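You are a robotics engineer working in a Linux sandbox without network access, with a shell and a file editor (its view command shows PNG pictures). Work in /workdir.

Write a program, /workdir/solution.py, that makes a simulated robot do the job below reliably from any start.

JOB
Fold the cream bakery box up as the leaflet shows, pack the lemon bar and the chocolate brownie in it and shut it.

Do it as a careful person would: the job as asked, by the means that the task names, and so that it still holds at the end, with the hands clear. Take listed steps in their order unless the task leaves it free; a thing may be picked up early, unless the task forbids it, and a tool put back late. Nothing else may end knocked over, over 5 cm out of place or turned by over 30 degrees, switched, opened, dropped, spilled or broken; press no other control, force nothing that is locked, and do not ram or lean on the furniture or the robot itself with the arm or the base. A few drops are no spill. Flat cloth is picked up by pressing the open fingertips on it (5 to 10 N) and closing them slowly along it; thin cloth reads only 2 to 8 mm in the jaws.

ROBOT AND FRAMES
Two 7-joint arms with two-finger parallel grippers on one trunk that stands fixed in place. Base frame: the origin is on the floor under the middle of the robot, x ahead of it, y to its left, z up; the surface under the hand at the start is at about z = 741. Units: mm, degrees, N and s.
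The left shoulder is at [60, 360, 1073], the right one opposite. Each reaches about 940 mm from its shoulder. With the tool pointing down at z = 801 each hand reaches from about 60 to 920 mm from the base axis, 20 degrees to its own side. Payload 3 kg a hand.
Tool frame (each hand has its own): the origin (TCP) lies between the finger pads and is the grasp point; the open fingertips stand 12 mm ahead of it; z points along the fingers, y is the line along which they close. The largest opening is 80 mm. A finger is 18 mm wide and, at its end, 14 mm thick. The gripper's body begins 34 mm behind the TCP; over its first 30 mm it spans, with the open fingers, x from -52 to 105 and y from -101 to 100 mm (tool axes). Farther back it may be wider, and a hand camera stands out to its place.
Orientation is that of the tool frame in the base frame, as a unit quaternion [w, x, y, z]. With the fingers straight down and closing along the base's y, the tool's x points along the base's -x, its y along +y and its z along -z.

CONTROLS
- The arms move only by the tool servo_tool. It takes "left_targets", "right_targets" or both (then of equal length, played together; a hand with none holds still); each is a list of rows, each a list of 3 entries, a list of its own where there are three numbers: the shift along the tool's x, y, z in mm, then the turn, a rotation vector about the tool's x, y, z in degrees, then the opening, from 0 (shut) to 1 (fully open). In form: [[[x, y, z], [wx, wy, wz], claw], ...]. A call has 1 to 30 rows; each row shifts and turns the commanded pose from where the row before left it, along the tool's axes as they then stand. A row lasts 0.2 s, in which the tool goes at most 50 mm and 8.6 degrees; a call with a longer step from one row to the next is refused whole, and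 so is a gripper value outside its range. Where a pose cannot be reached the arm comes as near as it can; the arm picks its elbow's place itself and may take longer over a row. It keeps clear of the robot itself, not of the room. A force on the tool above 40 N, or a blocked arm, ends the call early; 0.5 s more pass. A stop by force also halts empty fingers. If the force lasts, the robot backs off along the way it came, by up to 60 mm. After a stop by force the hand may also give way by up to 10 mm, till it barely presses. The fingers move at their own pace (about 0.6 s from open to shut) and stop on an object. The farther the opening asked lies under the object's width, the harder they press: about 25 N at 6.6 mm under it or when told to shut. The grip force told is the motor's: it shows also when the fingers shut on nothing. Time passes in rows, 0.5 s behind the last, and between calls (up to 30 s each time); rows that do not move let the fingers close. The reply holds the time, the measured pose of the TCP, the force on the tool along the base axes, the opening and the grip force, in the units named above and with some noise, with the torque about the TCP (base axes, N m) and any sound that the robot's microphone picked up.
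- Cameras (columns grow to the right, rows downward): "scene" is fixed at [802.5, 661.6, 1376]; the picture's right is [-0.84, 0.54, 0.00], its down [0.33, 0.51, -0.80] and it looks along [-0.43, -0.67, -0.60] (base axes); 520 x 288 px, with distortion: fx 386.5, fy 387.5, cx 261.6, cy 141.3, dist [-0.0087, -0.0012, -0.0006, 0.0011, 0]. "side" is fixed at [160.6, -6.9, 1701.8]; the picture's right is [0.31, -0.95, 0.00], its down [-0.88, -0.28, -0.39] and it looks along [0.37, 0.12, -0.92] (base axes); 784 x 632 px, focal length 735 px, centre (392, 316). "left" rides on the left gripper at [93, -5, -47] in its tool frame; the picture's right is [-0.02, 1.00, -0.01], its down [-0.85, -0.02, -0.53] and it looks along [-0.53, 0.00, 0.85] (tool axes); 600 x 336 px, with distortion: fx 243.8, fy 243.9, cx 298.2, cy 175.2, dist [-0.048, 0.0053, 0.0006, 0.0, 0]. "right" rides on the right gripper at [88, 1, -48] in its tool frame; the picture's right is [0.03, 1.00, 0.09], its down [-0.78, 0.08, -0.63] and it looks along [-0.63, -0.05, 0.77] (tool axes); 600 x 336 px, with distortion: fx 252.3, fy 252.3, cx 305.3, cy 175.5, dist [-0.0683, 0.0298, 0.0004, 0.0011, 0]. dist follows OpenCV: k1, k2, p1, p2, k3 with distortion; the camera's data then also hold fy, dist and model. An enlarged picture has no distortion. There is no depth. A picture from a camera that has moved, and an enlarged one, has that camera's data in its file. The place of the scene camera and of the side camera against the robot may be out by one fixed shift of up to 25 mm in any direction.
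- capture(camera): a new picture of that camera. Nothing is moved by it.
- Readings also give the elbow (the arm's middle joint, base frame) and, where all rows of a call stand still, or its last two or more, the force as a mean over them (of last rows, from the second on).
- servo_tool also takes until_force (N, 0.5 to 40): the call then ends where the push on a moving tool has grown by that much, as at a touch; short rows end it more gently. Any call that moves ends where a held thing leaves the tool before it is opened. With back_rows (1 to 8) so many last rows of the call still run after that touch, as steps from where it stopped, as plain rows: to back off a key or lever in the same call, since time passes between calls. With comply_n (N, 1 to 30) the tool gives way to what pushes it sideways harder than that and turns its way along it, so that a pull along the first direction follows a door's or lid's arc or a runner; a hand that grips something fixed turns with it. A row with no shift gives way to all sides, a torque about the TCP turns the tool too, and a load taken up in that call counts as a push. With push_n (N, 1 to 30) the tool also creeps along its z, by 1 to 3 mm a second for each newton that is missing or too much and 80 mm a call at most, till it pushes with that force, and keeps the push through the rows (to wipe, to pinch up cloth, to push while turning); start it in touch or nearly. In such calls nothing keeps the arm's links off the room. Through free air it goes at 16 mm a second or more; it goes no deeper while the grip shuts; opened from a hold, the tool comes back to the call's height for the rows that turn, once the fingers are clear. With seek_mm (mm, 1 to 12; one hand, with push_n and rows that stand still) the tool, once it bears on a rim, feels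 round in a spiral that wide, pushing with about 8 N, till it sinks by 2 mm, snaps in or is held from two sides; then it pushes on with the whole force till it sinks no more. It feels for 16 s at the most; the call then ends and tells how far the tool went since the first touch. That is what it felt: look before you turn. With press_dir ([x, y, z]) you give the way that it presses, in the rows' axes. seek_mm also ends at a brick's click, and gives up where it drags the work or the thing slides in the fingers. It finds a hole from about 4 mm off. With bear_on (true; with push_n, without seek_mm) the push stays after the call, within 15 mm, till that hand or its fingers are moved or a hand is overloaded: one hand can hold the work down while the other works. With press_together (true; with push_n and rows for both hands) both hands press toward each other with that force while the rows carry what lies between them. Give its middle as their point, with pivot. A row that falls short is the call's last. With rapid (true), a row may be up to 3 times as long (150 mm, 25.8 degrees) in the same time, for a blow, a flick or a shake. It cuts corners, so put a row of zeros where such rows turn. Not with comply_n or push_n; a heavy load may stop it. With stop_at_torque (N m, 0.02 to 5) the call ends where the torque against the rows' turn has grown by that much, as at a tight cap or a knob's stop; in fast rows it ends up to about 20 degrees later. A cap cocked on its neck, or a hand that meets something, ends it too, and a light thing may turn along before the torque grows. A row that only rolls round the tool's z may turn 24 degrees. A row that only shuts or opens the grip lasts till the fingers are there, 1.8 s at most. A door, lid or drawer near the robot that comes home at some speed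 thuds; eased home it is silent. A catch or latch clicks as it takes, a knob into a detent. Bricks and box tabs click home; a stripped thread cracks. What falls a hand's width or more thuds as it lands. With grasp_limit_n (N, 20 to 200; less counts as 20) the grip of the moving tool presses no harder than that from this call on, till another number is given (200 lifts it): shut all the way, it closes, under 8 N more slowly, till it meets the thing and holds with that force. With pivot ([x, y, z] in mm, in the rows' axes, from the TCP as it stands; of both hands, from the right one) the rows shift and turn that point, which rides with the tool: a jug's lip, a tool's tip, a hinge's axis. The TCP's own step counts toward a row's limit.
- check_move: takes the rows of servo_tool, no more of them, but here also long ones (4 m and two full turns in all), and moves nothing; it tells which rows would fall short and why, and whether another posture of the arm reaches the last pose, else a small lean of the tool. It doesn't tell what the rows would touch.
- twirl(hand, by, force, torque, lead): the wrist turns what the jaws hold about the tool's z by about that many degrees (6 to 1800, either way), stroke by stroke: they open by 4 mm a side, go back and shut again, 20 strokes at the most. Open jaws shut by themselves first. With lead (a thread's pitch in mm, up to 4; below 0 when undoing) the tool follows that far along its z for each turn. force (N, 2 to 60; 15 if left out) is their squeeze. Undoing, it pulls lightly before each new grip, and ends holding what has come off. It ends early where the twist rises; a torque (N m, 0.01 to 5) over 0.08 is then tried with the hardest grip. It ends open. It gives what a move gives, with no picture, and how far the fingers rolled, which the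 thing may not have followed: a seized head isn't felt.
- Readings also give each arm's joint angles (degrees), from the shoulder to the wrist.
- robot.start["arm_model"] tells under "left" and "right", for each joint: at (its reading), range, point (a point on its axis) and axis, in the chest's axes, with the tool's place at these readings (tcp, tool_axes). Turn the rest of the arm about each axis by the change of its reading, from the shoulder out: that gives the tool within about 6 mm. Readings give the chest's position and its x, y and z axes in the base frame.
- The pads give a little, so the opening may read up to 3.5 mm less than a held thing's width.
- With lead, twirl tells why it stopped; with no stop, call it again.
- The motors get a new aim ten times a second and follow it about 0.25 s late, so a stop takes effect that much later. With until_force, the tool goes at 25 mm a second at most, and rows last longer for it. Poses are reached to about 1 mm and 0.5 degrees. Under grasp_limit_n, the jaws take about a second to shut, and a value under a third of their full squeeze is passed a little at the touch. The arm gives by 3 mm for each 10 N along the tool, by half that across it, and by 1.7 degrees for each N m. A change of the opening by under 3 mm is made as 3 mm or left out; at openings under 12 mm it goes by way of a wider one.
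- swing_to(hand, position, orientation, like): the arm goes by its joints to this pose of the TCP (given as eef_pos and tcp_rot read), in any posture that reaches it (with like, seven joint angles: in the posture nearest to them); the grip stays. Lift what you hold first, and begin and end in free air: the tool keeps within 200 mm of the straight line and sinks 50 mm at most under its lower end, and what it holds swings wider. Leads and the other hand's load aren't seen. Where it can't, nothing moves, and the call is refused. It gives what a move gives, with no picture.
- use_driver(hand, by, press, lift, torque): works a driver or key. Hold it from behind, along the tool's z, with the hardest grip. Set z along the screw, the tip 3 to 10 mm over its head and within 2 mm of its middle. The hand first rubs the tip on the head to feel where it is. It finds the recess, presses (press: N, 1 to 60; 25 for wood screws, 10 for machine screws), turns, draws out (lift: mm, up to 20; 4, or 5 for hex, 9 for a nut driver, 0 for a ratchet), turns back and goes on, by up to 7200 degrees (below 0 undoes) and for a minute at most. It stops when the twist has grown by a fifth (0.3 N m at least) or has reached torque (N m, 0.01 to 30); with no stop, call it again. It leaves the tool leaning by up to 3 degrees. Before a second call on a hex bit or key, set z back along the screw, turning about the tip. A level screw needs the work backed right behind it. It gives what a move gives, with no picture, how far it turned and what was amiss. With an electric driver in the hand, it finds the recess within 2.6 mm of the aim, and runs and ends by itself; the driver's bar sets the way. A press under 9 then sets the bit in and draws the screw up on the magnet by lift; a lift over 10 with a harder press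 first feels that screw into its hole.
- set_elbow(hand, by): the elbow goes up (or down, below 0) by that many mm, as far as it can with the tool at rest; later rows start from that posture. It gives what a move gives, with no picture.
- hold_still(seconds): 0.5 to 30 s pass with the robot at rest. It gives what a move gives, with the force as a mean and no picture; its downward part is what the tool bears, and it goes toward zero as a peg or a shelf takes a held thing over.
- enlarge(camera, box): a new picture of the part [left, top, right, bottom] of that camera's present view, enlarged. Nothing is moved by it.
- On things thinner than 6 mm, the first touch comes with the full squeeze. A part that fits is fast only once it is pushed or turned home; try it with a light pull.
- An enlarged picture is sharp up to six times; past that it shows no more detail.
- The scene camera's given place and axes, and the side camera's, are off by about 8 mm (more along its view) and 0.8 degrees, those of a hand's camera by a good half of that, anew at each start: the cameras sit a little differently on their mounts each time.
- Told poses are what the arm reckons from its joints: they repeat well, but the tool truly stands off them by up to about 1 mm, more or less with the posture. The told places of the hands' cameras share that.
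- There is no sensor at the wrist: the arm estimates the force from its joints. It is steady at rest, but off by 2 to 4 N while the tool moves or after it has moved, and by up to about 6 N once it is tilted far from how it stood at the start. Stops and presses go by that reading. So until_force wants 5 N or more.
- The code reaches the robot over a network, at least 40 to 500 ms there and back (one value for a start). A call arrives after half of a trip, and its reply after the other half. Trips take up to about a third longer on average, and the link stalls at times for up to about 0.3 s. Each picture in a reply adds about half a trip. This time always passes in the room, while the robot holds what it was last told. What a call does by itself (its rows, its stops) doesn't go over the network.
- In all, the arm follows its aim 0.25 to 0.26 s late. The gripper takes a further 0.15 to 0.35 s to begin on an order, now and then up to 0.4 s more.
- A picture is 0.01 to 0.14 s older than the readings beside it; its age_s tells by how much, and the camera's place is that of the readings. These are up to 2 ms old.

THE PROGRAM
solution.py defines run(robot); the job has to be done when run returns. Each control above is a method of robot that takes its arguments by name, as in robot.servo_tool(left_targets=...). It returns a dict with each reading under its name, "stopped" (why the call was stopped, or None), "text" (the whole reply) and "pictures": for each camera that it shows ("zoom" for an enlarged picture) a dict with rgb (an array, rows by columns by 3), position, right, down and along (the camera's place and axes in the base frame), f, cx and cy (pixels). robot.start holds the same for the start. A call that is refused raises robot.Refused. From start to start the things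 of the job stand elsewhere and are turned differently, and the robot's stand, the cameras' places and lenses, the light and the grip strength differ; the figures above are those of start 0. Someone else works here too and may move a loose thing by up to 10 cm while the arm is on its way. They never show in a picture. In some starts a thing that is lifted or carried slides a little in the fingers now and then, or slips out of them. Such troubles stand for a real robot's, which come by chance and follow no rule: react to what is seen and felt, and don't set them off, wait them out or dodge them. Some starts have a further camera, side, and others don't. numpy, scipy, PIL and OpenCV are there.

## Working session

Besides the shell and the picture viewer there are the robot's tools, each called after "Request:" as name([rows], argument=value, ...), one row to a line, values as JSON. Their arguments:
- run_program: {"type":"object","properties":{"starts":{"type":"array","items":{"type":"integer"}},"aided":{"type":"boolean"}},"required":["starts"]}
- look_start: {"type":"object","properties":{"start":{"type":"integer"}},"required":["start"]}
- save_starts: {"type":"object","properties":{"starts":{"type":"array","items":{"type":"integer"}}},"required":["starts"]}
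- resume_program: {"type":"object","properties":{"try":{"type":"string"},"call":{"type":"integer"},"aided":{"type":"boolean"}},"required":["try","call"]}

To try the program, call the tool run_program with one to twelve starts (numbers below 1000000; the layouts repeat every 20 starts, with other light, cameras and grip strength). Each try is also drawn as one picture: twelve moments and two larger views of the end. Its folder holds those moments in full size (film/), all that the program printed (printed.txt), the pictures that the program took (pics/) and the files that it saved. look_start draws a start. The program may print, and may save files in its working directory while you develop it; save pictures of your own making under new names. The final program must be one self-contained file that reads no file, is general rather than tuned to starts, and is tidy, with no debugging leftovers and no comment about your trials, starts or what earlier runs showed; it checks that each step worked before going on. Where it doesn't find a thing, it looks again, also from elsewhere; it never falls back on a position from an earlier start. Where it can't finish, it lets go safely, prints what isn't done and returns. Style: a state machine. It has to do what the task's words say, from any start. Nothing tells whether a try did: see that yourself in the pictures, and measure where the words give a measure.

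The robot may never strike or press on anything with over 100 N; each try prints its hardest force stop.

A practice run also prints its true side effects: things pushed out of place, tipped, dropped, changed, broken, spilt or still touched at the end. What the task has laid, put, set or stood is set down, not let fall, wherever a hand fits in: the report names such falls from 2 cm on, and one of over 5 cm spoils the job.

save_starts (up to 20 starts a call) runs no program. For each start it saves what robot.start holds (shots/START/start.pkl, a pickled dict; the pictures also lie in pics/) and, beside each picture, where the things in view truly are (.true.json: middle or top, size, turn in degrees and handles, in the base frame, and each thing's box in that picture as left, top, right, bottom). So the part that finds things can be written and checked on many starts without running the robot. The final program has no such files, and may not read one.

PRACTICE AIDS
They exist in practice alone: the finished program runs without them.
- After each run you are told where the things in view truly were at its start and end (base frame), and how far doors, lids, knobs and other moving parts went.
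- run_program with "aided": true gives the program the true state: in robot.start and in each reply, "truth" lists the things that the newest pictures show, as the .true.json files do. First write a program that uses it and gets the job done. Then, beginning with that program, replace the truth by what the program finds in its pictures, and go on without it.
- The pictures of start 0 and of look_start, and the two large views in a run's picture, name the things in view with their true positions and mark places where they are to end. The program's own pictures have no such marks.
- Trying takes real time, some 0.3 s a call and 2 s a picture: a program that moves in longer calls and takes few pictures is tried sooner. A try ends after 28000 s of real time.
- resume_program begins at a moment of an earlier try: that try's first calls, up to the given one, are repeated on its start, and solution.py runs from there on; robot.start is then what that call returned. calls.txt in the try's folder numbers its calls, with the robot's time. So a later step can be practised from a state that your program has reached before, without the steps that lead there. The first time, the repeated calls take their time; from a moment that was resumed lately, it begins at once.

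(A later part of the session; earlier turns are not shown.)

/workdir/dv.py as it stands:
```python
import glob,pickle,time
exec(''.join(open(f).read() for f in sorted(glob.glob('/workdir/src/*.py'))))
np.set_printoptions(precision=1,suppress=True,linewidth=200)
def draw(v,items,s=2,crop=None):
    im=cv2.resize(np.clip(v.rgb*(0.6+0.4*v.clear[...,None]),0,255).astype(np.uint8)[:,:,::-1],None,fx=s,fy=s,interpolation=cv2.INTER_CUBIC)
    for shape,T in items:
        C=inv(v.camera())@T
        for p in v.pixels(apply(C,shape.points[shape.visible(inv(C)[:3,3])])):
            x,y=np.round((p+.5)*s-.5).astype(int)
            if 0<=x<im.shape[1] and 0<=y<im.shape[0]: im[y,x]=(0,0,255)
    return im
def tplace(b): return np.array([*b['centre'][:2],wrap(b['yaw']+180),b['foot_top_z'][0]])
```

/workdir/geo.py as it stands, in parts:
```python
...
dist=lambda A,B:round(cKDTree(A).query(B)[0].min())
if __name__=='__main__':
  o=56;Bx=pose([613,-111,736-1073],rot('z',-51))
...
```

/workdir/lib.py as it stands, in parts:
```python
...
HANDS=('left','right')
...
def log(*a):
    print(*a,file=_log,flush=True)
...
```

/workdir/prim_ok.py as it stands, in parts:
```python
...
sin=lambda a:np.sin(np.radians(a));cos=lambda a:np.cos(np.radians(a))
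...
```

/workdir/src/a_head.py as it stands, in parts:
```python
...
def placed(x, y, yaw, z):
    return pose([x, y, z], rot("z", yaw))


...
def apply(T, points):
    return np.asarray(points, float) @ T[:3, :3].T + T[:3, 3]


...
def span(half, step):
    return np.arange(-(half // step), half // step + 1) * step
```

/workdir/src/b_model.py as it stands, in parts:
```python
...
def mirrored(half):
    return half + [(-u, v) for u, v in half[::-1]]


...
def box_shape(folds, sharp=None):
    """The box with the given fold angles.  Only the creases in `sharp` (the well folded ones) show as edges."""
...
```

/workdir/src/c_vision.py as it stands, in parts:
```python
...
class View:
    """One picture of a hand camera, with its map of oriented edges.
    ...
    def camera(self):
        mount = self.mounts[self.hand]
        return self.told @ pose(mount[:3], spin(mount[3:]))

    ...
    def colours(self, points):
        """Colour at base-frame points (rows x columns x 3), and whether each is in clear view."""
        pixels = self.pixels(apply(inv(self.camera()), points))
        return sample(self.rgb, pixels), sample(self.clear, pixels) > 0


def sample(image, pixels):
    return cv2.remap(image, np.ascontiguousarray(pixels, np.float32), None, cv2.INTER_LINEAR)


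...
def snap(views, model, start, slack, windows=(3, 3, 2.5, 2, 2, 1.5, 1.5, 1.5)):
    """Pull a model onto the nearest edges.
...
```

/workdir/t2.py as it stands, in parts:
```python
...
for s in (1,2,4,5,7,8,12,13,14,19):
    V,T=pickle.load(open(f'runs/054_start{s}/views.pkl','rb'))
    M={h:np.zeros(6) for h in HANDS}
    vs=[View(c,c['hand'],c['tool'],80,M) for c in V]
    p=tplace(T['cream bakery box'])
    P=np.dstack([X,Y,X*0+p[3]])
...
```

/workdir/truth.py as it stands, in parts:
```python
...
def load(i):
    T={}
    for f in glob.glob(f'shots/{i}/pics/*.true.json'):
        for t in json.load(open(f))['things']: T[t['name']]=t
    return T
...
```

```bash
cd /workdir && cat > src/d_plan.py <<'E'
# ------------------------------------------------------------------ where to work

SHOULDERS = {LEFT: np.array([60.0, 360.0]), RIGHT: np.array([60.0, -360.0])}
REACH = (335.0, 790.0)
TRUNK_FRONT = 195.0
LEAFLET_LEAN = 0.5


def disc(radius):
    return cv2.getStructuringElement(cv2.MORPH_ELLIPSE, (2 * radius + 1,) * 2)


class Needs:
    """What a step needs round the box, as points of the box frame.

    card: corners of the box; tips: fingertips, which need table under them; bulk: outermost points of the
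    hands, with their height; hands: pairs of left and right tool points; abreast: those pairs for which
    the right forearm has to pass beside the left hand.
    """

    def __init__(self, card=(), tips=(), bulk=(), hands=(), abreast=()):
        self.card, self.tips, self.bulk, self.hands, self.abreast = map(list, (card, tips, bulk, hands, abreast))

    def __add__(self, other):
        return Needs(**{name: value + getattr(other, name) for name, value in vars(self).items()})


TRAY = Needs(card=mirrored([(0, 79), (42, 79), (84, 79), (84, 40), (84, 0), (84, -76), (111, -160), (111, -242), (60, -296)]),
             tips=[(0, 0), (0, -110)])
BLANK = TRAY + Needs(card=mirrored([(0, 171), (38, 171), (77, 171), (114, 130), (125, 105), (125, 50), (125, 0), (125, -110)]))
FOR_SIDES = BLANK + Needs(tips=[(-140, 30), (150, -30)], bulk=[(285, -15, 50)],
                          hands=[((-185, 35), (185, -35))], abreast=[((-102, 35), (69, -35)), ((-69, 35), (102, -35))])
FOR_EARS = TRAY + Needs(card=[(77, 171), (-77, 171), (-170, 140), (175, 110)], bulk=[(190, 135, 55), (255, 50, 50)],
                        hands=[((-145, -123), (145, -123))], abreast=[((-114, 141), (78, 100)), ((-78, -100), (114, -141))])
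FOR_FRONT = TRAY + Needs(card=[(77, 171), (-77, 171)], tips=[(0, 222)], bulk=[(20, 295, 50)], hands=[((0, 195), (54, -41))])
FOR_WINGS = TRAY + Needs(tips=[(-122, -187), (135, -230)], bulk=[(271, -210, 50)],
                         hands=[((-171, -178), (171, -228))], abreast=[((-122, -178), (69, -248)), ((-69, -158), (122, -228))])
FOR_FLAP = TRAY + Needs(tips=[(26, -307)], hands=[((-35, -166), (35, -324)), ((-35, -166), (35, -255))])
FOR_LID = TRAY + Needs(bulk=[(140, 20, 55), (260, 60, 120), (-40, 230, 70)],
                       hands=[((35, 0), (77, -215))], abreast=[((-104, 90), (104, 40))])


class Tabletop:
    """Map of the free table round the flat blank, and the table's near edge."""

    CELL = 4.0
    CORNER = np.array([120.0, -760.0])

    def __init__(self, views, place):
        self.cells = np.dstack(np.indices((230, 340))) * self.CELL + self.CORNER
        card = np.zeros(self.cells.shape[:2], np.uint8)
        for face in box_shape({}).faces:
            cv2.fillConvexPoly(card, self.index(apply(placed(*place), face)[:, :2]).round().astype(np.int32), 1)
        self.card = cv2.dilate(card, disc(4)) > 0
        rough = self.outlines(views, place[3]) & ~self.card
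        self.edge_x, self.edge_slope = self.near_edge(rough, place[0])
        free = cv2.morphologyEx(np.uint8(~rough | (self.support(self.cells) < 16)), cv2.MORPH_OPEN, disc(8))
        labels = cv2.connectedComponents(free & np.uint8(self.support(self.cells) > 24))[1]
        column, row = self.index(place[:2]).astype(int)
        free = np.uint8((labels == labels[row, column]) | (free > 0) & (self.support(self.cells) <= 24))
        inside, outside = (cv2.distanceTransform(m, cv2.DIST_L2, 5) for m in (free, 1 - free))
        self.clearance = (inside - outside + 1) * self.CELL

    def index(self, xy):
        return ((xy - self.CORNER) / self.CELL)[..., ::-1]

    def blend(self, views, z, measure):
        """Mean of measure(log colour) over the views, seen on the plane at height z; near views count most."""
        points = np.dstack([self.cells, np.full(self.cells.shape[:2], z)])
        total = weights = 0
        for view in views:
            colour, clear = view.colours(points)
            weight = cv2.erode(np.uint8(clear), disc(4)) * (500 / norm(points - view.camera()[:3, 3], axis=2)) ** 6
            total, weights = total + weight * measure(np.log(colour + 20), np.float32(clear)), weights + weight
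        return total / np.where(weights > 0, weights, np.nan)

    def outlines(self, views, z):
        """Cells on the outline of anything, or not seen at all."""
        def slope(shade, clear):
            shade = cv2.GaussianBlur(shade, (0, 0), 1.2)
            return np.hypot(cv2.Scharr(shade, -1, 1, 0), cv2.Scharr(shade, -1, 0, 1)).max(2) / 32
        _, labels, stats, _ = cv2.connectedComponentsWithStats(np.uint8(~(self.blend(views, z, slope) < 0.038)))
        return (labels > 0) & (stats[labels, cv2.CC_STAT_AREA] > 60)

    def near_edge(self, rough, limit):
        """The first unbroken straight outline on the way from the blank to the robot."""
        xs, slopes, ys = np.arange(TRUNK_FRONT + 25, limit - 40, 2), span(0.25, 0.005), np.arange(-450, 230, 5)
        lines = np.stack(np.broadcast_arrays(xs[:, None, None] + slopes[:, None] * ys, ys), -1)
        on, hidden = (sample(np.float32(m), self.index(lines).reshape(-1, len(ys), 2)).sum(1) for m in (rough, self.card))
        share = (on / (len(ys) - hidden + 5)).reshape(len(xs), -1)
        i, j = np.nonzero(share > 0.9 * share.max())
        first = xs[i] > xs[i].max() - 18
        return xs[i[first]].mean(), slopes[j[first]].mean()

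    def support(self, xy):
        return xy[..., 0] - self.edge_x - self.edge_slope * xy[..., 1]

    def room(self, xy):
        column, row = np.moveaxis(self.index(xy).round().astype(int), -1, 0)
        return self.clearance[row.clip(0, self.clearance.shape[0] - 1), column.clip(0, self.clearance.shape[1] - 1)]

    def margins(self, needs, places):
        """For each place (x, y, yaw) of the box, by how many mm each need is met."""
        c, s = cos(places[:, 2]), sin(places[:, 2])

        def at(u, v):
            return places[:, :2] + np.c_[c * u - s * v, s * u + c * v]

        margins = [np.minimum(self.room(at(*p)), at(*p)[:, 0] - TRUNK_FRONT) for p in needs.card]
        margins += [np.minimum(self.room(at(*p)), self.support(at(*p))) for p in needs.tips]
        margins += [self.room(at(u, v)) + LEAFLET_LEAN * z for u, v, z in needs.bulk]
        for pair in needs.hands + needs.abreast:
            for hand, p in zip(HANDS, pair):
                distance = norm(at(*p) - SHOULDERS[hand], axis=1)
                margins.append(np.minimum(distance - REACH[0], REACH[1] - distance))
        for left, right in needs.abreast:
            arm, across = at(*right) - SHOULDERS[RIGHT], at(*left) - at(*right)
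            length = norm(arm, axis=1)
            margins.append((arm[:, 0] * across[:, 1] - arm[:, 1] * across[:, 0]) / length - 0.2 * length - 20)
        return np.array(margins)

    def margin(self, needs, place):
        return self.margins(needs, np.array([place])).min()

    def best_place(self, needs, near, reach, yaws, enough):
        """The place with the widest margin, up to `enough`; of those, the one nearest to `near`."""
        places = np.stack(np.meshgrid(near[0] + span(reach, 6), near[1] + span(reach, 6), yaws), -1).reshape(-1, 3)
        way = norm((places - near[:3]) * [1, 1, 2], axis=1)
        return places[np.argmax(np.minimum(self.margins(needs, places).min(0), enough) - 0.03 * way)]


E
cat > t3.py <<'E'
from dv import *
import sys
flat=box_shape({})
def plot(tb,pl,vs,z):
    C=np.dstack([tb.blend(vs,z,lambda s,c:s[...,k]) for k in (2,1,0)])
    im=np.nan_to_num(np.exp(C)-20);im[tb.clearance<0,0]+=90;im[abs(tb.support(tb.cells))<2]=(0,255,0)
    im=np.clip(im,0,255).astype(np.uint8).copy()
    for p,col in zip(pl,[(0,0,255),(0,255,255),(255,255,255)]):
        for f in flat.faces[::2]: cv2.polylines(im,[tb.index(apply(placed(*p[:3],0),f)[:,:2]).round().astype(np.int32)],True,col)
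    return im[::-1,::-1]
if __name__=='__main__':
  ims=[]
  for s in (1,2,4,5,7,8,12,13,14,19):
    V,T=pickle.load(open(f'runs/054_start{s}/views.pkl','rb'))
    M={h:np.zeros(6) for h in HANDS}
    vs=[View(c,c['hand'],c['tool'],80,M) for c in V]
    p=tplace(T['cream bakery box'])
    def model(q):
        M[LEFT],M[RIGHT]=q[:6],q[6:];return flat,placed(*p)
    snap(vs,model,np.zeros(12),[5,5,5,.6,.6,.6]*2)
    t=time.time();tb=Tabletop(vs,p);o=[];pl=[]
    for n in (FOR_SIDES+FOR_EARS+FOR_FRONT,FOR_WINGS+FOR_FLAP+FOR_LID,FOR_WINGS,FOR_FLAP+FOR_LID):
        q=tb.best_place(n,pl[-1] if pl else p,240,np.arange(-66,-9,3),35);pl.append(q);o+=[q.round(),round(tb.margin(n,q))]
    print(s,round(tb.edge_x),round(tb.edge_slope,2),*o,round(time.time()-t,1))
    ims.append(plot(tb,pl[:2],vs,p[3]))
  cv2.imwrite('v/b.png',np.vstack([np.hstack(ims[:5]),np.hstack(ims[5:])]))
E
python3 t3.py
```

```text
1 306 -0.1 [529. -76. -42.] 36 [553. -76. -27.] 36 [553. -76. -27.] 36 [553. -76. -27.] 41 1.2
2 333 -0.07 [479. -54. -30.] 36 [527. 114. -15.] 19 [551.  84. -18.] 37 [485.  96. -12.] 34 1.2
4 471 -0.07 [ 597. -161.  -33.] 12 [675. -83. -27.] -3 [ 765. -179.  -66.] 29 [639. -95. -27.] 18 1.2
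5 279 0.11 [ 436. -200.  -33.] 16 [ 478. -206.  -27.] 3 [ 514. -194.  -36.] 36 [ 448. -206.  -18.] 15 1.2
7 276 0.0 [419. -55. -24.] 24 [461. -25. -15.] 13 [497. -31. -21.] 38 [ 443. -151.  -12.] 32 1.1
8 366 -0.12 [ 557. -173.  -42.] 36 [623. -83. -33.] 32 [629. -95. -33.] 35 [617. -95. -36.] 36 1.2
12 344 -0.12 [ 517. -152.  -36.] 36 [ 607. -122.  -39.] 26 [ 625. -152.  -48.] 36 [ 583. -134.  -33.] 35 1.2
13 282 -0.04 [ 444. -132.  -27.] 36 [ 546. -186.  -33.] 23 [ 540. -186.  -36.] 35 [ 444. -156.  -12.] 34 1.1
14 396 0.07 [ 502. -225.  -54.] 28 [ 586. -183.  -36.] 0 [ 640. -183.  -51.] 36 [ 484. -159.  -18.] 35 1.2
19 311 -0.12 [ 464. -142.  -30.] 36 [ 578. -148.  -33.] 30 [ 584. -154.  -36.] 35 [ 566. -148.  -30.] 36 1.1
```

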